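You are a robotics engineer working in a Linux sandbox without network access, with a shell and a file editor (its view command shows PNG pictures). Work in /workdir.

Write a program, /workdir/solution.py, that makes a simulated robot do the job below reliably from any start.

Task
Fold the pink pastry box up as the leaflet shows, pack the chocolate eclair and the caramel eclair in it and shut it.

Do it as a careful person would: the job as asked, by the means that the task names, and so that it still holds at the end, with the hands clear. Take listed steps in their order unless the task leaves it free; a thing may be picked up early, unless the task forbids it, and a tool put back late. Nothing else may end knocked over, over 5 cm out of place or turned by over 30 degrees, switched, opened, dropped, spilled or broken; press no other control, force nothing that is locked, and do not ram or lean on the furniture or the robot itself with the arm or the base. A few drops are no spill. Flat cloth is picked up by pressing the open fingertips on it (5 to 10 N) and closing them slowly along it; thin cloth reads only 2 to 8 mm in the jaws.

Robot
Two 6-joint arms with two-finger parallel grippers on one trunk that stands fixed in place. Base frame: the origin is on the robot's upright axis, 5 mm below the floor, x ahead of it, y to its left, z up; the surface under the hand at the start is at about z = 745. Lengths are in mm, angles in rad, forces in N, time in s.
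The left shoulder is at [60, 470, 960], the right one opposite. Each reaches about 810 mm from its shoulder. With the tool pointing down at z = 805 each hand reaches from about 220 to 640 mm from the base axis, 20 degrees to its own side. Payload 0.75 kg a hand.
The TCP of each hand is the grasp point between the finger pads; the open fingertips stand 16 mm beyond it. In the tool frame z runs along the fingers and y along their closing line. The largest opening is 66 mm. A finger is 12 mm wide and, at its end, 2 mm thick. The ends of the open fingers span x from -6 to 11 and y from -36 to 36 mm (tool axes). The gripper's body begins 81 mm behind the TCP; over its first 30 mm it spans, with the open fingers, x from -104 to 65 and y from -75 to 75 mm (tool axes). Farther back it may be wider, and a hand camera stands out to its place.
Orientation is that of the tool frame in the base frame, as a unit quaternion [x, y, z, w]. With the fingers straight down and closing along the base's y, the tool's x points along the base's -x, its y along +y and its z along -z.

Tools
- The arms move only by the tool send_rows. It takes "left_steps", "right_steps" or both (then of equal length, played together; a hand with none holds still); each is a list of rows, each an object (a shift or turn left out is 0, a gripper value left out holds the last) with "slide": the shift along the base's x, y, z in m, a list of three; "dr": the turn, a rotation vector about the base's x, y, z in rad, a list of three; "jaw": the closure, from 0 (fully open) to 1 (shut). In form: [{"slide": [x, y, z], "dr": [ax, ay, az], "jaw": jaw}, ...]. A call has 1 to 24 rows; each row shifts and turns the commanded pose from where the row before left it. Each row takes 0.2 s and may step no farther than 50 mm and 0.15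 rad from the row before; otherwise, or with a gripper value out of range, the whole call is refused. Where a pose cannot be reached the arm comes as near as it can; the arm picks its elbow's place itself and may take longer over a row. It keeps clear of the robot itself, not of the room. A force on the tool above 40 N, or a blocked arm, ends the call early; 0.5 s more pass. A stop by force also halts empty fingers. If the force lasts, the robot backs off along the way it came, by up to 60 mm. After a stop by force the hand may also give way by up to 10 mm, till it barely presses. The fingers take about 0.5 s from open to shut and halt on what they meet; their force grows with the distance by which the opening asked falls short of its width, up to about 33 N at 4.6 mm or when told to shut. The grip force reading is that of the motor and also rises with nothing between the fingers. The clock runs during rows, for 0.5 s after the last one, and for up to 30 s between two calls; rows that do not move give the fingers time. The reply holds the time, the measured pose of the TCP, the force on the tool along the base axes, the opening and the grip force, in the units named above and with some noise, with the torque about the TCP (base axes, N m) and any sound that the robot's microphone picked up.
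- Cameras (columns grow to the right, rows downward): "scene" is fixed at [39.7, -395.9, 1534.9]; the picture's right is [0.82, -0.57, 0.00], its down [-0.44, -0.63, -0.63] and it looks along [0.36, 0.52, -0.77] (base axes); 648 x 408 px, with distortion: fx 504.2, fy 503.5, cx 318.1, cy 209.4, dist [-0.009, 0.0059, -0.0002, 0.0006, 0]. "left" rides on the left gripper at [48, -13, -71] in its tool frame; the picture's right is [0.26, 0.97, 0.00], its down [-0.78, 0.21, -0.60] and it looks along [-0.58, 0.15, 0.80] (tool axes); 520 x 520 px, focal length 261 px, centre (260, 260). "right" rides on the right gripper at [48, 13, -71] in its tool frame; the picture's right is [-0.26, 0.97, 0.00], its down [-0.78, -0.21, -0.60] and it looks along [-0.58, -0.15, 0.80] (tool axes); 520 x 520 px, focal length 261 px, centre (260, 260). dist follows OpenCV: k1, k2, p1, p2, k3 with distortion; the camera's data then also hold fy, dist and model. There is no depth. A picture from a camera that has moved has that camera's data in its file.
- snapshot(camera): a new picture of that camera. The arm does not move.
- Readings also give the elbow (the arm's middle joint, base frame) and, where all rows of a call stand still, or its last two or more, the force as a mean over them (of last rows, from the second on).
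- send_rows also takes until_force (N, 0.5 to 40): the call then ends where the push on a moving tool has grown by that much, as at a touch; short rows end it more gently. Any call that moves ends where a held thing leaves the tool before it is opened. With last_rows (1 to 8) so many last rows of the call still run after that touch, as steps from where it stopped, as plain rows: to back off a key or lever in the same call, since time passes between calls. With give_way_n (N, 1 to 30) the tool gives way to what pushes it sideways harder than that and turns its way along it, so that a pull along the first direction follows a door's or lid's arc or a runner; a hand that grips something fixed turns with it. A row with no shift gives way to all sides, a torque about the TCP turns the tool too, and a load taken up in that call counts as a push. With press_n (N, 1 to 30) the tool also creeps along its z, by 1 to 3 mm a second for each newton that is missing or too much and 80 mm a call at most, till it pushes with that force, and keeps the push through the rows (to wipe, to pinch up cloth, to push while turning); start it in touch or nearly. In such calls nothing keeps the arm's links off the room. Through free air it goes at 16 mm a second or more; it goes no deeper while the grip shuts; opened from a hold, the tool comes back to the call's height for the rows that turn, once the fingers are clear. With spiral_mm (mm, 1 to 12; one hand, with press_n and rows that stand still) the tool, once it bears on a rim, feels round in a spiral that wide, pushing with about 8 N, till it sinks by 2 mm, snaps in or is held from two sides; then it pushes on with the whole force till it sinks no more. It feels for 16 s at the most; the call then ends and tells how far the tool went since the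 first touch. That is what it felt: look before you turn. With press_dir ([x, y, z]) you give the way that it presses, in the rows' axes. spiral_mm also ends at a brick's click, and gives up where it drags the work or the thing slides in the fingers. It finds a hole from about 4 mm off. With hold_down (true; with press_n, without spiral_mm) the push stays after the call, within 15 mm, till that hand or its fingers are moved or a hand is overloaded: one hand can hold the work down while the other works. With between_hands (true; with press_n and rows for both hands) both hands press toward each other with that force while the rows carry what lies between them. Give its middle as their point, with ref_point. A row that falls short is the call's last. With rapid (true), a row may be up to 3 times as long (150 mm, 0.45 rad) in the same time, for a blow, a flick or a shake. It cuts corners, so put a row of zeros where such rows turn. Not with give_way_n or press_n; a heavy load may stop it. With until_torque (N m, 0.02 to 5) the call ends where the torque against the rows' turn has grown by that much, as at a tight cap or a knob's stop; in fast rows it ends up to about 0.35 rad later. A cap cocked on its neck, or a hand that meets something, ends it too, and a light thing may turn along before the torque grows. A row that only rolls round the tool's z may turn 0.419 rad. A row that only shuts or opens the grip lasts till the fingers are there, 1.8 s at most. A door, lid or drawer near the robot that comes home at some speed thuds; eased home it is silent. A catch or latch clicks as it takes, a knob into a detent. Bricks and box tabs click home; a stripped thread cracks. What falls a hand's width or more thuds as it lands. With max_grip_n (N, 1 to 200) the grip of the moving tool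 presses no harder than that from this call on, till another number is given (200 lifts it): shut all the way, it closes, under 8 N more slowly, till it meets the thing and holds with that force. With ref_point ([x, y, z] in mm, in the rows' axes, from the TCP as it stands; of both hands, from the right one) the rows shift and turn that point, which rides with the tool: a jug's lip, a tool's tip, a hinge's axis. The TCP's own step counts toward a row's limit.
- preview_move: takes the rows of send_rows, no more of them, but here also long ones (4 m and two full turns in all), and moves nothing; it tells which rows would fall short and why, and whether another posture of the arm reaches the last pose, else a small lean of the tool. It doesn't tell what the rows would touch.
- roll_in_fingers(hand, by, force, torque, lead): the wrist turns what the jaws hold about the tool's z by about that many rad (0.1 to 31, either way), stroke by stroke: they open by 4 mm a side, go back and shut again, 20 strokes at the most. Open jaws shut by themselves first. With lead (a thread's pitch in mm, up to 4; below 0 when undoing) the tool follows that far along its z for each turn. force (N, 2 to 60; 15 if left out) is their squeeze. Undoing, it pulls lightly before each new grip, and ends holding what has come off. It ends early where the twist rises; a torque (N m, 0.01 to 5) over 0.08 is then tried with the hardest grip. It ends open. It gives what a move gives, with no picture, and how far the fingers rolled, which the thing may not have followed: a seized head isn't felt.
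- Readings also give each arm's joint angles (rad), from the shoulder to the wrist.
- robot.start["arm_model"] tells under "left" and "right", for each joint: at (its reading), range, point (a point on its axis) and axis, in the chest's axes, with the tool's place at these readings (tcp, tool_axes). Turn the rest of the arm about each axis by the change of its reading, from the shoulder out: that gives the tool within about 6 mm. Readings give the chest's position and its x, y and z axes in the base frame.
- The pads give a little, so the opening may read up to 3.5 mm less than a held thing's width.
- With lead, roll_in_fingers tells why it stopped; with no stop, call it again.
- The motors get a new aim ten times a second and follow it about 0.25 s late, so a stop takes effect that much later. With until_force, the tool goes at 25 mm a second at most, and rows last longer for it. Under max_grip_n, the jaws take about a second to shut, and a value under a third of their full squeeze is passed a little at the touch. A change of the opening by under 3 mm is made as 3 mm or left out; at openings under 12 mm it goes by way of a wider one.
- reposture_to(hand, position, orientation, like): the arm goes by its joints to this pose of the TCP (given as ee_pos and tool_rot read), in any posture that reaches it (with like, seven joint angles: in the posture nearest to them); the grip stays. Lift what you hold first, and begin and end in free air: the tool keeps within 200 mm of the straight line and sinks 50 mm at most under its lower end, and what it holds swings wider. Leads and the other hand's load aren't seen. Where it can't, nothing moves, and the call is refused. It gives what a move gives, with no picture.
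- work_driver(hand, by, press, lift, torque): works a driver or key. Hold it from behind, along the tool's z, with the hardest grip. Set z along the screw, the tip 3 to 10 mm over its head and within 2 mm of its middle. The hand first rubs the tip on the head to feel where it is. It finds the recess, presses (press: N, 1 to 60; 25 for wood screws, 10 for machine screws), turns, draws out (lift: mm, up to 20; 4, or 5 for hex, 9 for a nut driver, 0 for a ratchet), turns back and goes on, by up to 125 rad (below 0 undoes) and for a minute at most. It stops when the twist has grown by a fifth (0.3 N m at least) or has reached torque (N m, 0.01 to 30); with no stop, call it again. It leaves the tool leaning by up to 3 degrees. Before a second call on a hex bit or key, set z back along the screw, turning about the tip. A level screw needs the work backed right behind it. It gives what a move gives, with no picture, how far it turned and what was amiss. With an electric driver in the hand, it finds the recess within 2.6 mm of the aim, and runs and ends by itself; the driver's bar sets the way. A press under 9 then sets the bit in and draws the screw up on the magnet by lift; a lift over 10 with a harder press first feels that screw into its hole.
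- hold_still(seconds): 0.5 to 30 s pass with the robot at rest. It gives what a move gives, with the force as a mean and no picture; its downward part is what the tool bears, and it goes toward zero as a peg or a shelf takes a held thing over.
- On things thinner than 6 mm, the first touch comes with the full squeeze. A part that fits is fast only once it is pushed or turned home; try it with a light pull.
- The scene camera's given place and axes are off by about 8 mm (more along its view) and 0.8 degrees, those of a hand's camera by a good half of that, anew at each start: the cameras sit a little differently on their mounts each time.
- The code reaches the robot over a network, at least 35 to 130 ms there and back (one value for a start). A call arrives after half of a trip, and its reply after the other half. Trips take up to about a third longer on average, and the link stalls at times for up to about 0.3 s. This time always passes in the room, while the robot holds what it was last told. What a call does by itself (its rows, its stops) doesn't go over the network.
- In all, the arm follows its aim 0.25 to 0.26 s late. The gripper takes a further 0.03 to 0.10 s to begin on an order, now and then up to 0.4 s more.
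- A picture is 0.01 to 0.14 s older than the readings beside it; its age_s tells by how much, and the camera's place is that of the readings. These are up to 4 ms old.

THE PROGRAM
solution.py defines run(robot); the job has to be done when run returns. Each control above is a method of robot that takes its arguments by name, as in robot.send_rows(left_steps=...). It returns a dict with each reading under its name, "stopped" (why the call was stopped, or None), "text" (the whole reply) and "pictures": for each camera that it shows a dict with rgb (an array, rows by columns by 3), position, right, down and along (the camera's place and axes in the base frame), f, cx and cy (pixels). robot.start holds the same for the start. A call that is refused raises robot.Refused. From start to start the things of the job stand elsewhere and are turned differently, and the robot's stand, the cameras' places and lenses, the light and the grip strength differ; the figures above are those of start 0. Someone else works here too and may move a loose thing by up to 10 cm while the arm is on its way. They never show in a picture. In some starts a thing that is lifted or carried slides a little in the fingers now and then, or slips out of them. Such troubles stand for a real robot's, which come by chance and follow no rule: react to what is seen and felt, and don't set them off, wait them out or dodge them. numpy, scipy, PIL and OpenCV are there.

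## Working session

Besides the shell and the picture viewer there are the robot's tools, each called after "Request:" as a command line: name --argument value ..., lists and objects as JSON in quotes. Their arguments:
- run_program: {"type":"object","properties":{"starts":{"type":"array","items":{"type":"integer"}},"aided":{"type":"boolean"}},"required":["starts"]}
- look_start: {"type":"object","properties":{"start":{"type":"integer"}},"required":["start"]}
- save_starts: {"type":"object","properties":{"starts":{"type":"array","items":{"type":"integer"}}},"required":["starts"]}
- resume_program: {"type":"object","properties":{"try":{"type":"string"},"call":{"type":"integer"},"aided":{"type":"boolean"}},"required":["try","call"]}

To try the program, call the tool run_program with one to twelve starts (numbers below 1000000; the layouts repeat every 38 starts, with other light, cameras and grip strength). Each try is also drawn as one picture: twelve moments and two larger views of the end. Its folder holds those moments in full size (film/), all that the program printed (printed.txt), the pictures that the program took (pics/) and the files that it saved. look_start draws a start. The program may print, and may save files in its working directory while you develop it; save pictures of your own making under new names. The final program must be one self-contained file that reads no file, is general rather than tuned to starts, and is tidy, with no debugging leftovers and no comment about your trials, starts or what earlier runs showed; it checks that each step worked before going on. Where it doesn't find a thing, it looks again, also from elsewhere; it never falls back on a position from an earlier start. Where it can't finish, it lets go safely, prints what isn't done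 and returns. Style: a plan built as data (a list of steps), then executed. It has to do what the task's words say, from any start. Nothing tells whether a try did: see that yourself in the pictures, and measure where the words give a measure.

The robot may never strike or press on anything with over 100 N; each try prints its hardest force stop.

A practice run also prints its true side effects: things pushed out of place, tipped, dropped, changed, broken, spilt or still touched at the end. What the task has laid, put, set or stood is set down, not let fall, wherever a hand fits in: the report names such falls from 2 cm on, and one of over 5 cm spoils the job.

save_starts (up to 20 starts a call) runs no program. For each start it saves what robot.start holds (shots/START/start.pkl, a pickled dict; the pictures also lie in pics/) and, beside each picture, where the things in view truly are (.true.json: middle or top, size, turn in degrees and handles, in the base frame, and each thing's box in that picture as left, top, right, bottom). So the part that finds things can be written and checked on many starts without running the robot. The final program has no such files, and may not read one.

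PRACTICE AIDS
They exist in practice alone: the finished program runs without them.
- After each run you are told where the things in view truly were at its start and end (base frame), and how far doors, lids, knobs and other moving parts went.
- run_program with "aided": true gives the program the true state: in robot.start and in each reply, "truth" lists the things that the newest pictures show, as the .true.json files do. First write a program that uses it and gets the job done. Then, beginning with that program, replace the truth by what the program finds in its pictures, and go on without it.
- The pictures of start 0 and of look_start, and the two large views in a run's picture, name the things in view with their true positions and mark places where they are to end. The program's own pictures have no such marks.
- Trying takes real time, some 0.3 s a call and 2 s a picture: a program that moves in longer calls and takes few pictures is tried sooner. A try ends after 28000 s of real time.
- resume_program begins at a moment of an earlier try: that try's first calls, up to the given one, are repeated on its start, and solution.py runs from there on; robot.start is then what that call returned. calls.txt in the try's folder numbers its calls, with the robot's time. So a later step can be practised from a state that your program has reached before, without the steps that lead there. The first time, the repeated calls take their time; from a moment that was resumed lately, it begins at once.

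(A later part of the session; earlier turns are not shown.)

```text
truly, parts that move: pink pastry box front wall turns from 90 (shut) to 0 (open) degrees: 0 at the start, 0 to 90 on the way, 89.3 at the end; pink pastry box left front ear turns from 90 (shut) to 0 (open) degrees: -0 at the start, -0 to 156.2 on the way, 89.4 at the end; pink pastry box left outer wall turns from 90 (shut) to 0 (open) degrees: -0 at the start, -0 to 90.5 on the way, 89.5 at the end; pink pastry box right front ear turns from 90 (shut) to 0 (open) degrees: -0 at the start, -8.6 to 157.2 on the way, 89.4 at the end; pink pastry box back wall turns from 90 (shut) to 0 (open) degrees: -0 at the start, -0 to 150.7 on the way, 91.2 at the end; pink pastry box right outer wall turns from 90 (shut) to 0 (open) degrees: -0 at the start, -0 to 90.5 on the way, 89.5 at the end; pink pastry box left wall top turns from 90 (shut) to 0 (open) degrees: -0 at the start, -0 to 96.6 on the way, 90.1 at the end; pink pastry box left back ear turns from 90 (shut) to 0 (open) degrees: 0 at the start, -36.9 to 145.7 on the way, 89.4 at the end

start 243: the program ran to its end; ended at 1014 s after 538 calls; force stops 0; side effects: none; picture: runs/084_start243/film.png
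truly, at the start (base frame, mm): pink pastry box middle [333.0, 149.0, 751.0], turned -66.0 degrees; chocolate eclair middle [581.0, -70.0, 766.0], turned 6.0 degrees; pink pastry box inside top [336.0, 151.0, 752.0], turned -66.0 degrees; caramel eclair middle [591.0, -145.0, 766.0], turned 10.0 degrees; pink pastry box right inner wall middle [403.0, -8.0, 751.0], turned to -0.0 degrees (shut 90.0, open 0.0); pink pastry box right wall top middle [390.0, 19.0, 751.0], turned to -0.0 degrees (shut 90.0, open 0.0); pink pastry box right front ear middle [303.0, 24.0, 751.0], turned to -0.0 degrees (shut 90.0, open 0.0); pink pastry box right outer wall middle [378.0, 48.0, 751.0], turned to -0.0 degrees (shut 90.0, open 0.0); pink pastry box left back ear middle [362.0, 274.0, 751.0], turned to 0.0 degrees (shut 90.0, open 0.0); pink pastry box back wall middle [405.0, 181.0, 751.0], turned to -0.0 degrees (shut 90.0, open 0.0); pink pastry box left outer wall middle [287.0, 250.0, 751.0], turned to -0.0 degrees (shut 90.0, open 0.0); pink pastry box left wall top middle [275.0, 279.0, 751.0], turned to -0.0 degrees (shut 90.0, open 0.0); pink pastry box right back ear middle [445.0, 87.0, 751.0], turned to 0.0 degrees (shut 90.0, open 0.0); pink pastry box left lid wing middle [439.0, 297.0, 751.0], turned to 0.0 degrees (shut 90.0, open 0.0); pink pastry box lid middle [475.0, 213.0, 751.0], turned to -0.0 degrees (shut 90.0, open 0.0); pink pastry box left inner wall middle [263.0, 306.0, 751.0], turned to -0.0 degrees (shut 90.0, open 0.0)
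truly, at the end (base frame, mm): pink pastry box right wall top middle [382.0, -81.0, 806.0], turned to 89.5 degrees (shut 90.0, open 0.0); pink pastry box right outer wall middle [382.0, -85.0, 779.0], turned to 89.5 degrees (shut 90.0, open 0.0); pink pastry box right lid wing middle [383.0, -72.0, 784.0], turned to 93.4 degrees (shut 90.0, open 0.0); pink pastry box right inner wall middle [382.0, -78.0, 779.0], turned to 89.7 degrees (shut 90.0, open 0.0); pink pastry box lid middle [383.0, -1.0, 804.0], turned to 91.5 degrees (shut 90.0, open 0.0); pink pastry box left wall top middle [384.0, 79.0, 806.0], turned to 89.4 degrees (shut 90.0, open 0.0); pink pastry box front wall middle [331.0, 0.0, 778.0], turned to 89.3 degrees (shut 90.0, open 0.0); pink pastry box tuck flap middle [334.0, -1.0, 777.0], turned to 88.0 degrees (shut 90.0, open 0.0); pink pastry box left outer wall middle [384.0, 82.0, 779.0], turned to 89.5 degrees (shut 90.0, open 0.0); pink pastry box left lid wing middle [385.0, 69.0, 784.0], turned to 93.6 degrees (shut 90.0, open 0.0); pink pastry box back wall middle [434.0, -2.0, 779.0], turned to 91.2 degrees (shut 90.0, open 0.0); white eclair tray middle [584.0, -109.0, 753.0], turned -83.0 degrees; leaflet middle [707.0, 269.0, 882.0], turned -65.0 degrees
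truly, parts that move: pink pastry box right inner wall turns from 90 (shut) to 0 (open) degrees: -0 at the start, -0 to 110.1 on the way, 89.7 at the end; pink pastry box right wall top turns from 90 (shut) to 0 (open) degrees: -0 at the start, -0 to 98.2 on the way, 89.5 at the end; pink pastry box right front ear turns from 90 (shut) to 0 (open) degrees: -0 at the start, -11.5 to 154.6 on the way, 89.4 at the end; pink pastry box right outer wall turns from 90 (shut) to 0 (open) degrees: -0 at the start, -0 to 90.5 on the way, 89.5 at the end; pink pastry box left back ear turns from 90 (shut) to 0 (open) degrees: 0 at the start, -27.8 to 147.7 on the way, 89.4 at the end; pink pastry box back wall turns from 90 (shut) to 0 (open) degrees: -0 at the start, -0 to 148.4 on the way, 91.2 at the end; pink pastry box left outer wall turns from 90 (shut) to 0 (open) degrees: -0 at the start, -0 to 90.5 on the way, 89.5 at the end; pink pastry box left wall top turns from 90 (shut) to 0 (open) degrees: -0 at the start, -0 to 95 on the way, 89.4 at the end

start 244: the program ran to its end; ended at 1016 s after 529 calls; force stops 0; side effects: none; picture: runs/084_start244/film.png
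truly, at the start (base frame, mm): pink pastry box middle [322.0, 110.0, 749.0], turned -81.0 degrees; chocolate eclair middle [480.0, -167.0, 764.0], turned 134.0 degrees; pink pastry box inside top [326.0, 111.0, 750.0], turned -81.0 degrees; caramel eclair middle [532.0, -112.0, 764.0], turned 138.0 degrees; pink pastry box left back ear middle [382.0, 224.0, 749.0], turned to 0.0 degrees (shut 90.0, open 0.0); pink pastry box left outer wall middle [304.0, 220.0, 749.0], turned to -0.0 degrees (shut 90.0, open 0.0); pink pastry box left wall top middle [299.0, 250.0, 749.0], turned to -0.0 degrees (shut 90.0, open 0.0); pink pastry box back wall middle [400.0, 123.0, 749.0], turned to -0.0 degrees (shut 90.0, open 0.0); pink pastry box left lid wing middle [462.0, 226.0, 749.0], turned to 0.0 degrees (shut 90.0, open 0.0); pink pastry box left inner wall middle [295.0, 280.0, 749.0], turned to -0.0 degrees (shut 90.0, open 0.0); pink pastry box right inner wall middle [350.0, -59.0, 749.0], turned to -0.0 degrees (shut 90.0, open 0.0); pink pastry box right wall top middle [345.0, -30.0, 749.0], turned to -0.0 degrees (shut 90.0, open 0.0); pink pastry box lid middle [477.0, 135.0, 749.0], turned to -0.0 degrees (shut 90.0, open 0.0); pink pastry box left front ear middle [229.0, 199.0, 749.0], turned to -0.0 degrees (shut 90.0, open 0.0); pink pastry box right outer wall middle [340.0, 1.0, 749.0], turned to -0.0 degrees (shut 90.0, open 0.0); pink pastry box right front ear middle [262.0, -3.0, 749.0], turned to -0.0 degrees (shut 90.0, open 0.0)
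truly, at the end (base frame, mm): pink pastry box right wall top middle [380.0, -46.0, 804.0], turned to 89.7 degrees (shut 90.0, open 0.0); pink pastry box left wall top middle [388.0, 114.0, 804.0], turned to 88.8 degrees (shut 90.0, open 0.0); pink pastry box right outer wall middle [380.0, -50.0, 777.0], turned to 89.5 degrees (shut 90.0, open 0.0); pink pastry box right inner wall middle [380.0, -42.0, 777.0], turned to 89.5 degrees (shut 90.0, open 0.0); pink pastry box right lid wing middle [381.0, -37.0, 782.0], turned to 94.2 degrees (shut 90.0, open 0.0); pink pastry box left outer wall middle [388.0, 117.0, 777.0], turned to 89.5 degrees (shut 90.0, open 0.0); white eclair tray middle [508.0, -135.0, 751.0], turned 46.0 degrees; pink pastry box lid middle [384.0, 34.0, 802.0], turned to 91.5 degrees (shut 90.0, open 0.0); pink pastry box front wall middle [332.0, 36.0, 776.0], turned to 89.3 degrees (shut 90.0, open 0.0); pink pastry box tuck flap middle [335.0, 36.0, 775.0], turned to 88.0 degrees (shut 90.0, open 0.0); pink pastry box back wall middle [435.0, 31.0, 777.0], turned to 91.1 degrees (shut 90.0, open 0.0)
truly, parts that move: pink pastry box left back ear turns from 90 (shut) to 0 (open) degrees: 0 at the start, -28.6 to 146.6 on the way, 89.4 at the end; pink pastry box left outer wall turns from 90 (shut) to 0 (open) degrees: -0 at the start, -0 to 90.6 on the way, 89.5 at the end; pink pastry box left wall top turns from 90 (shut) to 0 (open) degrees: -0 at the start, -0 to 92.7 on the way, 88.8 at the end; pink pastry box back wall turns from 90 (shut) to 0 (open) degrees: -0 at the start, -0 to 148.6 on the way, 91.1 at the end; pink pastry box left lid wing turns from 90 (shut) to 0 (open) degrees: 0 at the start, -11.6 to 172 on the way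, 93 at the end; pink pastry box left inner wall turns from 90 (shut) to 0 (open) degrees: -0 at the start, -0 to 109.8 on the way, 90.4 at the end; pink pastry box right inner wall turns from 90 (shut) to 0 (open) degrees: -0 at the start, -0 to 107.8 on the way, 89.5 at the end; pink pastry box right wall top turns from 90 (shut) to 0 (open) degrees: -0 at the start, -0 to 98.4 on the way, 89.7 at the end

start 245: the program ran to its end; ended at 997 s after 529 calls; force stops 0; side effects: none; picture: runs/084_start245/film.png
truly, at the start (base frame, mm): pink pastry box middle [386.0, 147.0, 747.0], turned -75.0 degrees; chocolate eclair middle [409.0, -290.0, 762.0], turned 84.0 degrees; pink pastry box inside top [390.0, 149.0, 748.0], turned -75.0 degrees; caramel eclair middle [484.0, -295.0, 762.0], turned 88.0 degrees; pink pastry box front wall middle [310.0, 126.0, 747.0], turned to 0.0 degrees (shut 90.0, open 0.0); pink pastry box left front ear middle [284.0, 225.0, 747.0], turned to -0.0 degrees (shut 90.0, open 0.0); pink pastry box right front ear middle [339.0, 28.0, 747.0], turned to -0.0 degrees (shut 90.0, open 0.0); pink pastry box left outer wall middle [356.0, 254.0, 747.0], turned to -0.0 degrees (shut 90.0, open 0.0); pink pastry box right outer wall middle [416.0, 40.0, 747.0], turned to -0.0 degrees (shut 90.0, open 0.0); pink pastry box back wall middle [462.0, 169.0, 747.0], turned to -0.0 degrees (shut 90.0, open 0.0); pink pastry box left wall top middle [348.0, 284.0, 747.0], turned to -0.0 degrees (shut 90.0, open 0.0); pink pastry box right wall top middle [424.0, 11.0, 747.0], turned to -0.0 degrees (shut 90.0, open 0.0); white eclair tray middle [447.0, -293.0, 749.0], turned -4.0 degrees; pink pastry box left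 back ear middle [434.0, 267.0, 747.0], turned to 0.0 degrees (shut 90.0, open 0.0); pink pastry box left inner wall middle [340.0, 313.0, 747.0], turned to -0.0 degrees (shut 90.0, open 0.0); pink pastry box right back ear middle [488.0, 70.0, 747.0], turned to 0.0 degrees (shut 90.0, open 0.0)
truly, at the end (base frame, mm): pink pastry box right wall top middle [385.0, -86.0, 802.0], turned to 90.0 degrees (shut 90.0, open 0.0); pink pastry box right outer wall middle [385.0, -89.0, 774.0], turned to 89.5 degrees (shut 90.0, open 0.0); pink pastry box right lid wing middle [386.0, -76.0, 780.0], turned to 94.0 degrees (shut 90.0, open 0.0); pink pastry box right inner wall middle [385.0, -82.0, 775.0], turned to 89.2 degrees (shut 90.0, open 0.0); white eclair tray middle [447.0, -293.0, 749.0], turned -4.0 degrees; pink pastry box lid middle [386.0, -5.0, 799.0], turned to 91.5 degrees (shut 90.0, open 0.0); pink pastry box left wall top middle [385.0, 75.0, 802.0], turned to 88.7 degrees (shut 90.0, open 0.0); pink pastry box front wall middle [333.0, -5.0, 774.0], turned to 89.3 degrees (shut 90.0, open 0.0); pink pastry box tuck flap middle [336.0, -5.0, 773.0], turned to 88.0 degrees (shut 90.0, open 0.0); pink pastry box left outer wall middle [385.0, 78.0, 774.0], turned to 89.5 degrees (shut 90.0, open 0.0); pink pastry box left inner wall middle [385.0, 71.0, 775.0], turned to 90.6 degrees (shut 90.0, open 0.0); pink pastry box left lid wing middle [386.0, 66.0, 779.0], turned to 92.8 degrees (shut 90.0, open 0.0); pink pastry box back wall middle [436.0, -5.0, 774.0], turned to 91.2 degrees (shut 90.0, open 0.0)
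truly, parts that move: pink pastry box front wall turns from 90 (shut) to 0 (open) degrees: 0 at the start, 0 to 89.7 on the way, 89.3 at the end; pink pastry box left front ear turns from 90 (shut) to 0 (open) degrees: -0 at the start, -0 to 160.7 on the way, 89.4 at the end; pink pastry box right front ear turns from 90 (shut) to 0 (open) degrees: -0 at the start, -8.5 to 160.5 on the way, 89.4 at the end; pink pastry box left outer wall turns from 90 (shut) to 0 (open) degrees: -0 at the start, -0 to 90.6 on the way, 89.5 at the end; pink pastry box right outer wall turns from 90 (shut) to 0 (open) degrees: -0 at the start, -0 to 90.5 on the way, 89.5 at the end; pink pastry box back wall turns from 90 (shut) to 0 (open) degrees: -0 at the start, -0 to 149.1 on the way, 91.2 at the end; pink pastry box left wall top turns from 90 (shut) to 0 (open) degrees: -0 at the start, -0 to 92.5 on the way, 88.7 at the end; pink pastry box right wall top turns from 90 (shut) to 0 (open) degrees: -0 at the start, -0 to 96.8 on the way, 90 at the end

start 246: the program ran to its end; ended at 1031 s after 542 calls; force stops 0; side effects: none; picture: runs/084_start246/film.png
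truly, at the start (base frame, mm): pink pastry box middle [311.0, 150.0, 748.0], turned -66.0 degrees; chocolate eclair middle [435.0, -330.0, 764.0], turned -90.0 degrees; pink pastry box inside top [315.0, 152.0, 750.0], turned -66.0 degrees; caramel eclair middle [359.0, -333.0, 763.0], turned -86.0 degrees; pink pastry box right outer wall middle [357.0, 49.0, 748.0], turned to -0.0 degrees (shut 90.0, open 0.0); pink pastry box right wall top middle [370.0, 21.0, 748.0], turned to -0.0 degrees (shut 90.0, open 0.0); pink pastry box right back ear middle [424.0, 89.0, 748.0], turned to 0.0 degrees (shut 90.0, open 0.0); white eclair tray middle [397.0, -332.0, 751.0], turned -178.0 degrees; pink pastry box right front ear middle [283.0, 25.0, 748.0], turned to -0.0 degrees (shut 90.0, open 0.0); pink pastry box right inner wall middle [382.0, -7.0, 748.0], turned to -0.0 degrees (shut 90.0, open 0.0); pink pastry box back wall middle [383.0, 183.0, 748.0], turned to -0.0 degrees (shut 90.0, open 0.0); pink pastry box front wall middle [239.0, 117.0, 748.0], turned to 0.0 degrees (shut 90.0, open 0.0); pink pastry box right lid wing middle [492.0, 131.0, 748.0], turned to 0.0 degrees (shut 90.0, open 0.0); pink pastry box lid middle [453.0, 215.0, 748.0], turned to -0.0 degrees (shut 90.0, open 0.0); pink pastry box left outer wall middle [265.0, 251.0, 748.0], turned to -0.0 degrees (shut 90.0, open 0.0); pink pastry box left back ear middle [339.0, 275.0, 748.0], turned to 0.0 degrees (shut 90.0, open 0.0)
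truly, at the end (base frame, mm): pink pastry box right wall top middle [380.0, -87.0, 803.0], turned to 91.4 degrees (shut 90.0, open 0.0); pink pastry box right outer wall middle [379.0, -90.0, 776.0], turned to 89.5 degrees (shut 90.0, open 0.0); pink pastry box right lid wing middle [381.0, -77.0, 781.0], turned to 94.0 degrees (shut 90.0, open 0.0); pink pastry box right inner wall middle [380.0, -83.0, 777.0], turned to 87.9 degrees (shut 90.0, open 0.0); white eclair tray middle [397.0, -332.0, 751.0], turned -178.0 degrees; pink pastry box lid middle [382.0, -7.0, 801.0], turned to 91.5 degrees (shut 90.0, open 0.0); pink pastry box left wall top middle [384.0, 73.0, 803.0], turned to 90.8 degrees (shut 90.0, open 0.0); pink pastry box front wall middle [330.0, -5.0, 776.0], turned to 89.3 degrees (shut 90.0, open 0.0); pink pastry box tuck flap middle [333.0, -5.0, 775.0], turned to 88.1 degrees (shut 90.0, open 0.0); pink pastry box left outer wall middle [384.0, 77.0, 776.0], turned to 89.5 degrees (shut 90.0, open 0.0); pink pastry box left inner wall middle [384.0, 70.0, 777.0], turned to 88.4 degrees (shut 90.0, open 0.0); pink pastry box left lid wing middle [385.0, 64.0, 781.0], turned to 94.3 degrees (shut 90.0, open 0.0); pink pastry box back wall middle [433.0, -8.0, 776.0], turned to 91.2 degrees (shut 90.0, open 0.0); leaflet middle [644.0, 293.0, 880.0], turned -77.0 degrees
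truly, parts that move: pink pastry box right outer wall turns from 90 (shut) to 0 (open) degrees: -0 at the start, -0 to 90.5 on the way, 89.5 at the end; pink pastry box right wall top turns from 90 (shut) to 0 (open) degrees: -0 at the start, -0 to 98.4 on the way, 91.4 at the end; pink pastry box right back ear turns from 90 (shut) to 0 (open) degrees: 0 at the start, -30.5 to 152.1 on the way, 89.4 at the end; pink pastry box right front ear turns from 90 (shut) to 0 (open) degrees: -0 at the start, -9.7 to 159.5 on the way, 89.4 at the end; pink pastry box right inner wall turns from 90 (shut) to 0 (open) degrees: -0 at the start, -0 to 108.4 on the way, 87.9 at the end; pink pastry box back wall turns from 90 (shut) to 0 (open) degrees: -0 at the start, -0 to 149.1 on the way, 91.2 at the end; pink pastry box front wall turns from 90 (shut) to 0 (open) degrees: 0 at the start, 0 to 90 on the way, 89.3 at the end; pink pastry box right lid wing turns from 90 (shut) to 0 (open) degrees: 0 at the start, 0 to 172 on the way, 94 at the end

start 247: the program ran to its end; ended at 1109 s after 569 calls; force stops 0; side effects: none; picture: runs/084_start247/film.png
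truly, at the start (base frame, mm): pink pastry box middle [333.0, 295.0, 743.0], turned -111.0 degrees; chocolate eclair middle [493.0, 30.0, 758.0], turned -41.0 degrees; pink pastry box inside top [337.0, 293.0, 744.0], turned -111.0 degrees; caramel eclair middle [445.0, -29.0, 758.0], turned -37.0 degrees; pink pastry box front wall middle [260.0, 323.0, 743.0], turned to 0.0 degrees (shut 90.0, open 0.0); pink pastry box left front ear middle [298.0, 418.0, 743.0], turned to -0.0 degrees (shut 90.0, open 0.0); pink pastry box left outer wall middle [373.0, 398.0, 743.0], turned to -0.0 degrees (shut 90.0, open 0.0); pink pastry box right front ear middle [224.0, 228.0, 743.0], turned to -0.0 degrees (shut 90.0, open 0.0); pink pastry box left wall top middle [385.0, 427.0, 743.0], turned to -0.0 degrees (shut 90.0, open 0.0); pink pastry box back wall middle [407.0, 266.0, 743.0], turned to -0.0 degrees (shut 90.0, open 0.0); pink pastry box right outer wall middle [293.0, 191.0, 743.0], turned to -0.0 degrees (shut 90.0, open 0.0); pink pastry box left back ear middle [442.0, 362.0, 743.0], turned to 0.0 degrees (shut 90.0, open 0.0); pink pastry box left inner wall middle [395.0, 455.0, 743.0], turned to -0.0 degrees (shut 90.0, open 0.0); pink pastry box right wall top middle [281.0, 163.0, 743.0], turned to -0.0 degrees (shut 90.0, open 0.0); pink pastry box right back ear middle [368.0, 171.0, 743.0], turned to 0.0 degrees (shut 90.0, open 0.0); pink pastry box right inner wall middle [271.0, 135.0, 743.0], turned to -0.0 degrees (shut 90.0, open 0.0)
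truly, at the end (base frame, mm): pink pastry box left wall top middle [409.0, 311.0, 798.0], turned to 90.9 degrees (shut 90.0, open 0.0); pink pastry box lid middle [405.0, 231.0, 796.0], turned to 91.4 degrees (shut 90.0, open 0.0); pink pastry box front wall middle [353.0, 234.0, 770.0], turned to 89.3 degrees (shut 90.0, open 0.0); pink pastry box tuck flap middle [356.0, 234.0, 770.0], turned to 88.1 degrees (shut 90.0, open 0.0); pink pastry box left lid wing middle [409.0, 301.0, 776.0], turned to 95.3 degrees (shut 90.0, open 0.0); pink pastry box left outer wall middle [409.0, 314.0, 771.0], turned to 89.5 degrees (shut 90.0, open 0.0); pink pastry box right wall top middle [400.0, 151.0, 798.0], turned to 89.7 degrees (shut 90.0, open 0.0); pink pastry box back wall middle [455.0, 228.0, 771.0], turned to 91.1 degrees (shut 90.0, open 0.0); pink pastry box right inner wall middle [400.0, 155.0, 771.0], turned to 89.5 degrees (shut 90.0, open 0.0); pink pastry box right outer wall middle [400.0, 147.0, 771.0], turned to 89.5 degrees (shut 90.0, open 0.0); white eclair tray middle [470.0, 1.0, 745.0], turned -129.0 degrees; leaflet middle [667.0, 365.0, 874.0], turned -78.0 degrees
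truly, parts that move: pink pastry box front wall turns from 90 (shut) to 0 (open) degrees: 0 at the start, 0 to 89.6 on the way, 89.3 at the end; pink pastry box left front ear turns from 90 (shut) to 0 (open) degrees: -0 at the start, -0 to 159.9 on the way, 89.4 at the end; pink pastry box left outer wall turns from 90 (shut) to 0 (open) degrees: -0 at the start, -0 to 90.5 on the way, 89.5 at the end; pink pastry box right front ear turns from 90 (shut) to 0 (open) degrees: -0 at the start, -8.3 to 163.2 on the way, 89.4 at the end; pink pastry box left wall top turns from 90 (shut) to 0 (open) degrees: -0 at the start, -0 to 98.2 on the way, 90.9 at the end; pink pastry box back wall turns from 90 (shut) to 0 (open) degrees: -0 at the start, -0 to 151.1 on the way, 91.1 at the end; pink pastry box right outer wall turns from 90 (shut) to 0 (open) degrees: -0 at the start, -0 to 90.5 on the way, 89.5 at the end; pink pastry box left back ear turns from 90 (shut) to 0 (open) degrees: 0 at the start, -38.6 to 149.8 on the way, 89.4 at the end

start 248: the program ran to its end; ended at 1021 s after 541 calls; force stops 0; side effects: none; picture: runs/084_start248/film.png
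truly, at the start (base frame, mm): pink pastry box middle [319.0, -28.0, 747.0], turned -115.0 degrees; chocolate eclair middle [262.0, -361.0, 762.0], turned -172.0 degrees; pink pastry box inside top [323.0, -30.0, 749.0], turned -115.0 degrees; caramel eclair middle [248.0, -286.0, 762.0], turned -168.0 degrees; pink pastry box front wall middle [248.0, 5.0, 747.0], turned to 0.0 degrees (shut 90.0, open 0.0); pink pastry box right outer wall middle [272.0, -129.0, 747.0], turned to -0.0 degrees (shut 90.0, open 0.0); pink pastry box right front ear middle [205.0, -88.0, 747.0], turned to -0.0 degrees (shut 90.0, open 0.0); pink pastry box back wall middle [391.0, -62.0, 747.0], turned to -0.0 degrees (shut 90.0, open 0.0); pink pastry box right wall top middle [259.0, -157.0, 747.0], turned to -0.0 degrees (shut 90.0, open 0.0); pink pastry box right back ear middle [346.0, -154.0, 747.0], turned to 0.0 degrees (shut 90.0, open 0.0); pink pastry box left front ear middle [292.0, 97.0, 747.0], turned to -0.0 degrees (shut 90.0, open 0.0); pink pastry box left outer wall middle [366.0, 72.0, 747.0], turned to -0.0 degrees (shut 90.0, open 0.0); pink pastry box right inner wall middle [246.0, -184.0, 747.0], turned to -0.0 degrees (shut 90.0, open 0.0); pink pastry box left back ear middle [433.0, 31.0, 747.0], turned to 0.0 degrees (shut 90.0, open 0.0); pink pastry box left wall top middle [379.0, 100.0, 747.0], turned to -0.0 degrees (shut 90.0, open 0.0); pink pastry box lid middle [461.0, -95.0, 747.0], turned to -0.0 degrees (shut 90.0, open 0.0)
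truly, at the end (base frame, mm): pink pastry box right wall top middle [386.0, -82.0, 802.0], turned to 90.4 degrees (shut 90.0, open 0.0); pink pastry box right outer wall middle [386.0, -85.0, 775.0], turned to 89.5 degrees (shut 90.0, open 0.0); pink pastry box right lid wing middle [387.0, -72.0, 780.0], turned to 92.5 degrees (shut 90.0, open 0.0); pink pastry box right inner wall middle [386.0, -78.0, 775.0], turned to 88.9 degrees (shut 90.0, open 0.0); white eclair tray middle [262.0, -325.0, 750.0], turned 99.0 degrees; pink pastry box left wall top middle [383.0, 79.0, 802.0], turned to 89.5 degrees (shut 90.0, open 0.0); pink pastry box lid middle [385.0, -1.0, 800.0], turned to 91.5 degrees (shut 90.0, open 0.0); pink pastry box front wall middle [333.0, -2.0, 774.0], turned to 89.3 degrees (shut 90.0, open 0.0); pink pastry box tuck flap middle [336.0, -2.0, 773.0], turned to 88.0 degrees (shut 90.0, open 0.0); pink pastry box left outer wall middle [383.0, 82.0, 775.0], turned to 89.5 degrees (shut 90.0, open 0.0); pink pastry box left inner wall middle [383.0, 75.0, 775.0], turned to 89.7 degrees (shut 90.0, open 0.0); pink pastry box left lid wing middle [384.0, 69.0, 780.0], turned to 95.5 degrees (shut 90.0, open 0.0); pink pastry box back wall middle [435.0, 0.0, 775.0], turned to 91.2 degrees (shut 90.0, open 0.0); leaflet middle [626.0, -239.0, 878.0], turned -112.0 degrees
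truly, parts that move: pink pastry box front wall turns from 90 (shut) to 0 (open) degrees: 0 at the start, 0 to 89.8 on the way, 89.3 at the end; pink pastry box right outer wall turns from 90 (shut) to 0 (open) degrees: -0 at the start, -0 to 90.5 on the way, 89.5 at the end; pink pastry box right front ear turns from 90 (shut) to 0 (open) degrees: -0 at the start, -1.4 to 163.6 on the way, 89.4 at the end; pink pastry box back wall turns from 90 (shut) to 0 (open) degrees: -0 at the start, -0 to 153 on the way, 91.2 at the end; pink pastry box right wall top turns from 90 (shut) to 0 (open) degrees: -0 at the start, -0 to 98.4 on the way, 90.4 at the end; pink pastry box right back ear turns from 90 (shut) to 0 (open) degrees: 0 at the start, -45.3 to 154.7 on the way, 89.4 at the end; pink pastry box left front ear turns from 90 (shut) to 0 (open) degrees: -0 at the start, -0 to 158.6 on the way, 89.4 at the end; pink pastry box left outer wall turns from 90 (shut) to 0 (open) degrees: -0 at the start, -0 to 90.5 on the way, 89.5 at the end

start 249: the program ran to its end; ended at 1095 s after 588 calls; force stops 0; side effects: none; picture: runs/084_start249/film.png
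truly, at the start (base frame, mm): pink pastry box middle [307.0, 106.0, 737.0], turned -53.0 degrees; chocolate eclair middle [332.0, -311.0, 752.0], turned 170.0 degrees; pink pastry box inside top [311.0, 109.0, 739.0], turned -53.0 degrees; caramel eclair middle [342.0, -236.0, 752.0], turned 174.0 degrees; white eclair tray middle [337.0, -273.0, 740.0], turned 82.0 degrees; pink pastry box front wall middle [245.0, 59.0, 737.0], turned to 0.0 degrees (shut 90.0, open 0.0); pink pastry box right front ear middle [307.0, -22.0, 737.0], turned to -0.0 degrees (shut 90.0, open 0.0); pink pastry box right outer wall middle [374.0, 18.0, 737.0], turned to -0.0 degrees (shut 90.0, open 0.0); pink pastry box right wall top middle [393.0, -7.0, 737.0], turned to -0.0 degrees (shut 90.0, open 0.0); pink pastry box back wall middle [371.0, 154.0, 737.0], turned to -0.0 degrees (shut 90.0, open 0.0); pink pastry box left front ear middle [184.0, 141.0, 737.0], turned to -0.0 degrees (shut 90.0, open 0.0); pink pastry box right inner wall middle [411.0, -31.0, 737.0], turned to -0.0 degrees (shut 90.0, open 0.0); pink pastry box right back ear middle [431.0, 71.0, 737.0], turned to 0.0 degrees (shut 90.0, open 0.0); pink pastry box left outer wall middle [241.0, 195.0, 737.0], turned to -0.0 degrees (shut 90.0, open 0.0); pink pastry box left wall top middle [222.0, 220.0, 737.0], turned to -0.0 degrees (shut 90.0, open 0.0); pink pastry box left back ear middle [308.0, 235.0, 737.0], turned to 0.0 degrees (shut 90.0, open 0.0)
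truly, at the end (base frame, mm): pink pastry box right wall top middle [382.0, -90.0, 792.0], turned to 90.0 degrees (shut 90.0, open 0.0); white eclair tray middle [337.0, -273.0, 740.0], turned 82.0 degrees; pink pastry box right outer wall middle [382.0, -93.0, 765.0], turned to 89.5 degrees (shut 90.0, open 0.0); pink pastry box right lid wing middle [383.0, -80.0, 770.0], turned to 94.5 degrees (shut 90.0, open 0.0); pink pastry box right inner wall middle [382.0, -86.0, 766.0], turned to 89.2 degrees (shut 90.0, open 0.0); pink pastry box lid middle [382.0, -10.0, 790.0], turned to 91.5 degrees (shut 90.0, open 0.0); pink pastry box left wall top middle [380.0, 70.0, 792.0], turned to 91.3 degrees (shut 90.0, open 0.0); pink pastry box front wall middle [329.0, -11.0, 764.0], turned to 89.3 degrees (shut 90.0, open 0.0); pink pastry box tuck flap middle [332.0, -10.0, 764.0], turned to 88.0 degrees (shut 90.0, open 0.0); pink pastry box left outer wall middle [380.0, 74.0, 765.0], turned to 89.5 degrees (shut 90.0, open 0.0); pink pastry box left inner wall middle [380.0, 67.0, 765.0], turned to 88.0 degrees (shut 90.0, open 0.0); pink pastry box left lid wing middle [381.0, 60.0, 770.0], turned to 95.0 degrees (shut 90.0, open 0.0); pink pastry box back wall middle [432.0, -9.0, 765.0], turned to 91.2 degrees (shut 90.0, open 0.0)
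truly, parts that move: pink pastry box front wall turns from 90 (shut) to 0 (open) degrees: 0 at the start, 0 to 90.2 on the way, 89.3 at the end; pink pastry box right front ear turns from 90 (shut) to 0 (open) degrees: -0 at the start, -6 to 168 on the way, 89.4 at the end; pink pastry box right outer wall turns from 90 (shut) to 0 (open) degrees: -0 at the start, -0 to 90.6 on the way, 89.5 at the end; pink pastry box right wall top turns from 90 (shut) to 0 (open) degrees: -0 at the start, -0 to 98.3 on the way, 90 at the end; pink pastry box back wall turns from 90 (shut) to 0 (open) degrees: -0 at the start, -0 to 146.6 on the way, 91.2 at the end; pink pastry box left front ear turns from 90 (shut) to 0 (open) degrees: -0 at the start, -0 to 161.7 on the way, 89.4 at the end; pink pastry box right inner wall turns from 90 (shut) to 0 (open) degrees: -0 at the start, -0 to 108 on the way, 89.2 at the end; pink pastry box right back ear turns from 90 (shut) to 0 (open) degrees: 0 at the start, -23.9 to 149.8 on the way, 89.4 at the end
Could not calibrate the arms on it: the views of the flat box disagree.

start 250: the program ran to its end; ended at 1024 s after 537 calls; force stops 0; side effects: none; picture: runs/084_start250/film.png
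truly, at the start (base frame, mm): pink pastry box middle [357.0, 88.0, 748.0], turned -91.0 degrees; chocolate eclair middle [231.0, -293.0, 763.0], turned 112.0 degrees; pink pastry box inside top [361.0, 88.0, 749.0], turned -91.0 degrees; caramel eclair middle [300.0, -262.0, 763.0], turned 116.0 degrees; pink pastry box front wall middle [278.0, 90.0, 748.0], turned to 0.0 degrees (shut 90.0, open 0.0); pink pastry box back wall middle [436.0, 87.0, 748.0], turned to -0.0 degrees (shut 90.0, open 0.0); pink pastry box right outer wall middle [354.0, -23.0, 748.0], turned to -0.0 degrees (shut 90.0, open 0.0); pink pastry box right front ear middle [277.0, -12.0, 748.0], turned to -0.0 degrees (shut 90.0, open 0.0); pink pastry box left outer wall middle [359.0, 199.0, 748.0], turned to -0.0 degrees (shut 90.0, open 0.0); pink pastry box right back ear middle [432.0, -15.0, 748.0], turned to 0.0 degrees (shut 90.0, open 0.0); pink pastry box left front ear middle [281.0, 192.0, 748.0], turned to -0.0 degrees (shut 90.0, open 0.0); pink pastry box right wall top middle [354.0, -53.0, 748.0], turned to -0.0 degrees (shut 90.0, open 0.0); pink pastry box left back ear middle [436.0, 189.0, 748.0], turned to 0.0 degrees (shut 90.0, open 0.0); pink pastry box left wall top middle [359.0, 230.0, 748.0], turned to -0.0 degrees (shut 90.0, open 0.0); pink pastry box right inner wall middle [353.0, -83.0, 748.0], turned to -0.0 degrees (shut 90.0, open 0.0); white eclair tray middle [266.0, -277.0, 750.0], turned 24.0 degrees
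truly, at the end (base frame, mm): pink pastry box right wall top middle [377.0, -87.0, 803.0], turned to 90.8 degrees (shut 90.0, open 0.0); white eclair tray middle [273.0, -278.0, 750.0], turned 24.0 degrees; pink pastry box right outer wall middle [377.0, -90.0, 776.0], turned to 89.5 degrees (shut 90.0, open 0.0); pink pastry box right lid wing middle [378.0, -77.0, 781.0], turned to 94.0 degrees (shut 90.0, open 0.0); pink pastry box right inner wall middle [377.0, -83.0, 776.0], turned to 88.5 degrees (shut 90.0, open 0.0); pink pastry box lid middle [379.0, -7.0, 801.0], turned to 91.5 degrees (shut 90.0, open 0.0); pink pastry box left wall top middle [381.0, 74.0, 803.0], turned to 91.9 degrees (shut 90.0, open 0.0); pink pastry box front wall middle [327.0, -5.0, 775.0], turned to 89.3 degrees (shut 90.0, open 0.0); pink pastry box tuck flap middle [330.0, -5.0, 774.0], turned to 88.0 degrees (shut 90.0, open 0.0); pink pastry box left outer wall middle [381.0, 77.0, 776.0], turned to 89.5 degrees (shut 90.0, open 0.0); pink pastry box left inner wall middle [381.0, 70.0, 776.0], turned to 87.3 degrees (shut 90.0, open 0.0); pink pastry box left lid wing middle [382.0, 64.0, 781.0], turned to 94.5 degrees (shut 90.0, open 0.0); pink pastry box back wall middle [430.0, -8.0, 776.0], turned to 91.2 degrees (shut 90.0, open 0.0); leaflet middle [631.0, -188.0, 879.0], turned -130.0 degrees
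truly, parts that move: pink pastry box front wall turns from 90 (shut) to 0 (open) degrees: 0 at the start, 0 to 89.8 on the way, 89.3 at the end; pink pastry box back wall turns from 90 (shut) to 0 (open) degrees: -0 at the start, -0 to 152.4 on the way, 91.2 at the end; pink pastry box right outer wall turns from 90 (shut) to 0 (open) degrees: -0 at the start, -0 to 90.6 on the way, 89.5 at the end; pink pastry box right front ear turns from 90 (shut) to 0 (open) degrees: -0 at the start, -9.6 to 163.8 on the way, 89.4 at the end; pink pastry box left outer wall turns from 90 (shut) to 0 (open) degrees: -0 at the start, -0 to 90.5 on the way, 89.5 at the end; pink pastry box right back ear turns from 90 (shut) to 0 (open) degrees: 0 at the start, -43.3 to 161.1 on the way, 89.4 at the end; pink pastry box left front ear turns from 90 (shut) to 0 (open) degrees: -0 at the start, -0 to 157.4 on the way, 89.4 at the end; pink pastry box right wall top turns from 90 (shut) to 0 (open) degrees: -0 at the start, -0.1 to 98.3 on the way, 90.8 at the end

start 251: the program ran to its end; ended at 968 s after 521 calls; force stops 0; side effects: none; picture: runs/084_start251/film.png
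truly, at the start (base frame, mm): pink pastry box middle [376.0, 117.0, 734.0], turned -76.0 degrees; chocolate eclair middle [506.0, -279.0, 749.0], turned 61.0 degrees; pink pastry box inside top [380.0, 118.0, 735.0], turned -76.0 degrees; caramel eclair middle [573.0, -312.0, 749.0], turned 65.0 degrees; pink pastry box front wall middle [299.0, 98.0, 734.0], turned to 0.0 degrees (shut 90.0, open 0.0); pink pastry box right front ear middle [325.0, -1.0, 734.0], turned to -0.0 degrees (shut 90.0, open 0.0); pink pastry box right outer wall middle [402.0, 9.0, 734.0], turned to -0.0 degrees (shut 90.0, open 0.0); pink pastry box back wall middle [453.0, 136.0, 734.0], turned to -0.0 degrees (shut 90.0, open 0.0); pink pastry box right wall top middle [410.0, -20.0, 734.0], turned to -0.0 degrees (shut 90.0, open 0.0); pink pastry box right back ear middle [476.0, 36.0, 734.0], turned to 0.0 degrees (shut 90.0, open 0.0); pink pastry box left front ear middle [276.0, 198.0, 734.0], turned to -0.0 degrees (shut 90.0, open 0.0); pink pastry box left outer wall middle [349.0, 225.0, 734.0], turned to -0.0 degrees (shut 90.0, open 0.0); pink pastry box right inner wall middle [417.0, -50.0, 734.0], turned to -0.0 degrees (shut 90.0, open 0.0); pink pastry box left back ear middle [427.0, 235.0, 734.0], turned to 0.0 degrees (shut 90.0, open 0.0); pink pastry box left wall top middle [342.0, 255.0, 734.0], turned to -0.0 degrees (shut 90.0, open 0.0); pink pastry box lid middle [528.0, 155.0, 734.0], turned to -0.0 degrees (shut 90.0, open 0.0)
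truly, at the end (base frame, mm): pink pastry box right wall top middle [385.0, -88.0, 789.0], turned to 90.3 degrees (shut 90.0, open 0.0); pink pastry box right outer wall middle [385.0, -91.0, 761.0], turned to 89.5 degrees (shut 90.0, open 0.0); pink pastry box right lid wing middle [386.0, -79.0, 766.0], turned to 92.7 degrees (shut 90.0, open 0.0); pink pastry box right inner wall middle [385.0, -84.0, 762.0], turned to 89.0 degrees (shut 90.0, open 0.0); pink pastry box lid middle [387.0, -8.0, 786.0], turned to 91.5 degrees (shut 90.0, open 0.0); pink pastry box left wall top middle [388.0, 72.0, 789.0], turned to 90.2 degrees (shut 90.0, open 0.0); pink pastry box front wall middle [335.0, -7.0, 761.0], turned to 89.3 degrees (shut 90.0, open 0.0); pink pastry box tuck flap middle [338.0, -7.0, 760.0], turned to 88.0 degrees (shut 90.0, open 0.0); pink pastry box left outer wall middle [388.0, 76.0, 761.0], turned to 89.5 degrees (shut 90.0, open 0.0); pink pastry box left inner wall middle [388.0, 69.0, 762.0], turned to 89.1 degrees (shut 90.0, open 0.0); pink pastry box left lid wing middle [388.0, 63.0, 767.0], turned to 94.3 degrees (shut 90.0, open 0.0); pink pastry box back wall middle [437.0, -9.0, 761.0], turned to 91.2 degrees (shut 90.0, open 0.0); white eclair tray middle [540.0, -296.0, 736.0], turned -27.0 degrees
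truly, parts that move: pink pastry box front wall turns from 90 (shut) to 0 (open) degrees: 0 at the start, 0 to 90.1 on the way, 89.3 at the end; pink pastry box right front ear turns from 90 (shut) to 0 (open) degrees: -0 at the start, -9 to 157.7 on the way, 89.4 at the end; pink pastry box right outer wall turns from 90 (shut) to 0 (open) degrees: -0 at the start, -0 to 90.5 on the way, 89.5 at the end; pink pastry box back wall turns from 90 (shut) to 0 (open) degrees: -0 at the start, -0 to 152.9 on the way, 91.2 at the end; pink pastry box right wall top turns from 90 (shut) to 0 (open) degrees: -0 at the start, -0 to 98.3 on the way, 90.3 at the end; pink pastry box right back ear turns from 90 (shut) to 0 (open) degrees: 0 at the start, -45.3 to 158.9 on the way, 89.4 at the end; pink pastry box left front ear turns from 90 (shut) to 0 (open) degrees: -0 at the start, -0 to 158.7 on the way, 89.4 at the end; pink pastry box left outer wall turns from 90 (shut) to 0 (open) degrees: -0 at the start, -0 to 90.5 on the way, 89.5 at the end
```

```bash
cd /workdir && for d in runs/084_*; do echo "$d: $(cat $d/printed.txt | tr '\n' ' ') | pics $(ls $d/pics | grep -c png)"; done; ls runs/084_start240 runs/084_start240/film; ls runs/084_start240/pics | tail -8; grep -ci "thud\|crack" runs/084_*/calls.txt | tr '\n' ' '; tail -3 runs/084_start240/calls.txt
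```

```text
runs/084_start240:  | pics 175
runs/084_start241:  | pics 172
runs/084_start242:  | pics 164
runs/084_start243:  | pics 169
runs/084_start244:  | pics 169
runs/084_start245:  | pics 166
runs/084_start246:  | pics 175
runs/084_start247:  | pics 184
runs/084_start248:  | pics 174
runs/084_start249: Could not calibrate the arms on it: the views of the flat box disagree.  | pics 194
runs/084_start250:  | pics 172
runs/084_start251:  | pics 170
runs/084_start240:
calls.txt
film
film.png
pics
printed.txt
solution.py

runs/084_start240/film:
00_0s.png
01_65s.png
02_165s.png
03_264s.png
04_408s.png
05_506s.png
06_650s.png
07_746s.png
08_836s.png
09_879s.png
10_963s.png
11_1021s.png
570_left.json
570_left.png
571_right.json
571_right.png
572_scene.json
572_scene.png
579_right.json
579_right.png
runs/084_start240/calls.txt:0 runs/084_start241/calls.txt:0 runs/084_start242/calls.txt:0 runs/084_start243/calls.txt:0 runs/084_start244/calls.txt:0 runs/084_start245/calls.txt:0 runs/084_start246/calls.txt:0 runs/084_start247/calls.txt:0 runs/084_start248/calls.txt:0 runs/084_start249/calls.txt:0 runs/084_start250/calls.txt:0 runs/084_start251/calls.txt:0 543 1017.2 s snapshot
544 1019.4 s send_rows
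545 1020.8 s send_rows
```

View /workdir/runs/084_start247/film.png

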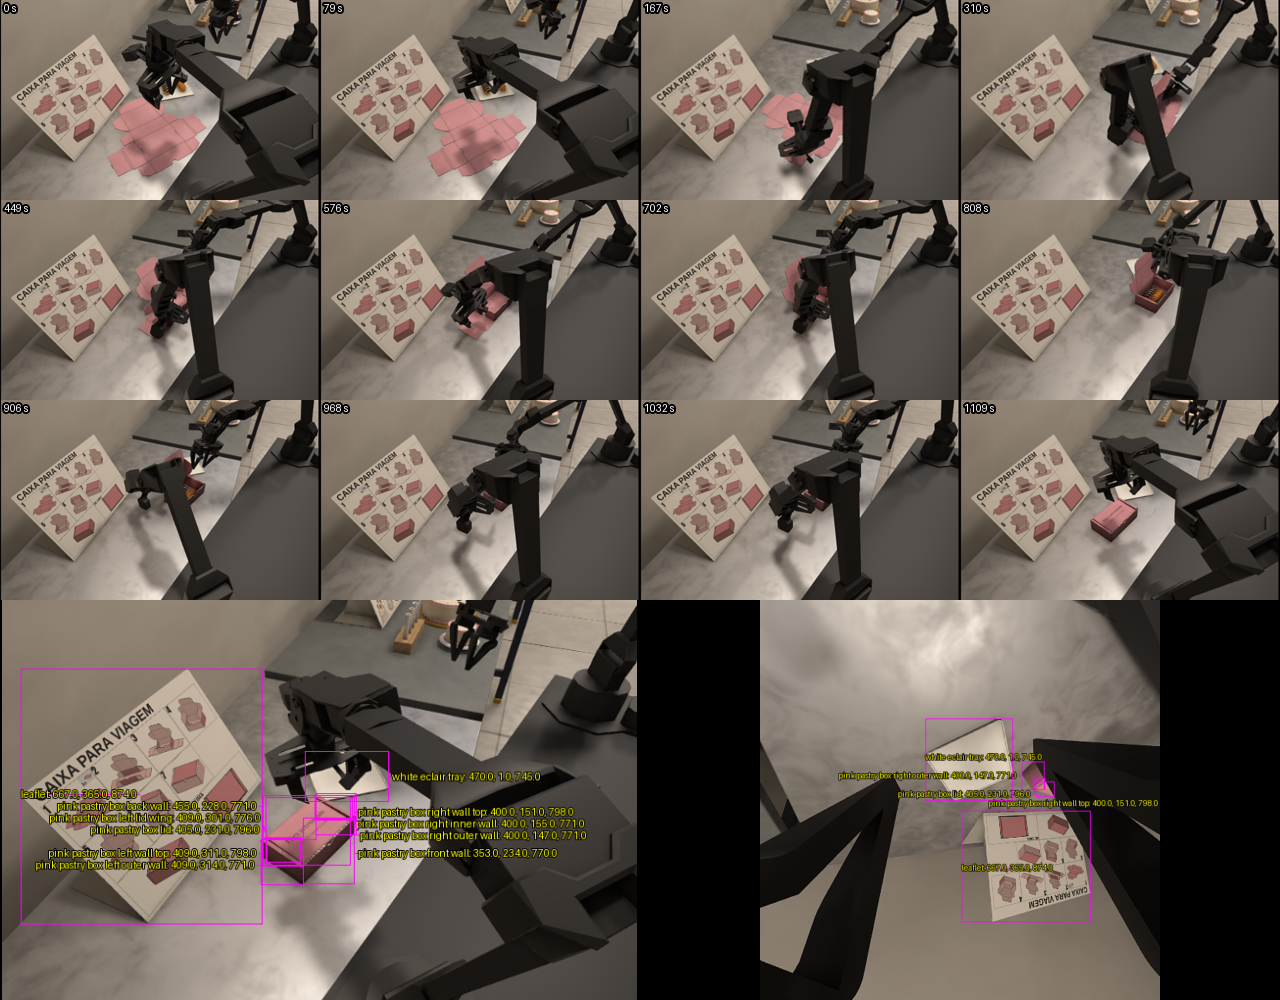

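```bash
cd /workdir && cat > inbox.py <<'E'
import glob,sys,os,cv2,numpy as np
ims=[]
for d in sorted(glob.glob(f'runs/{sys.argv[1]}_*')):
    P={int(os.path.basename(f).split('_')[0]):f for f in glob.glob(d+'/pics/*.png')}
    n=[k for k in sorted(P) if P[k].endswith('right.png') and P.get(k-1,'').endswith('scene.png')][-1]
    im=cv2.resize(cv2.imread(P[n]),(380,380)); cv2.putText(im,d.split('start')[1],(5,24),0,0.8,(0,0,255),2); ims.append(im)
while len(ims)%4: ims.append(ims[0]*0)
cv2.imwrite('v/a.png',np.vstack([np.hstack(ims[i:i+4]) for i in range(0,len(ims),4)]))
E
python inbox.py 084
```

```text
(no output)
```

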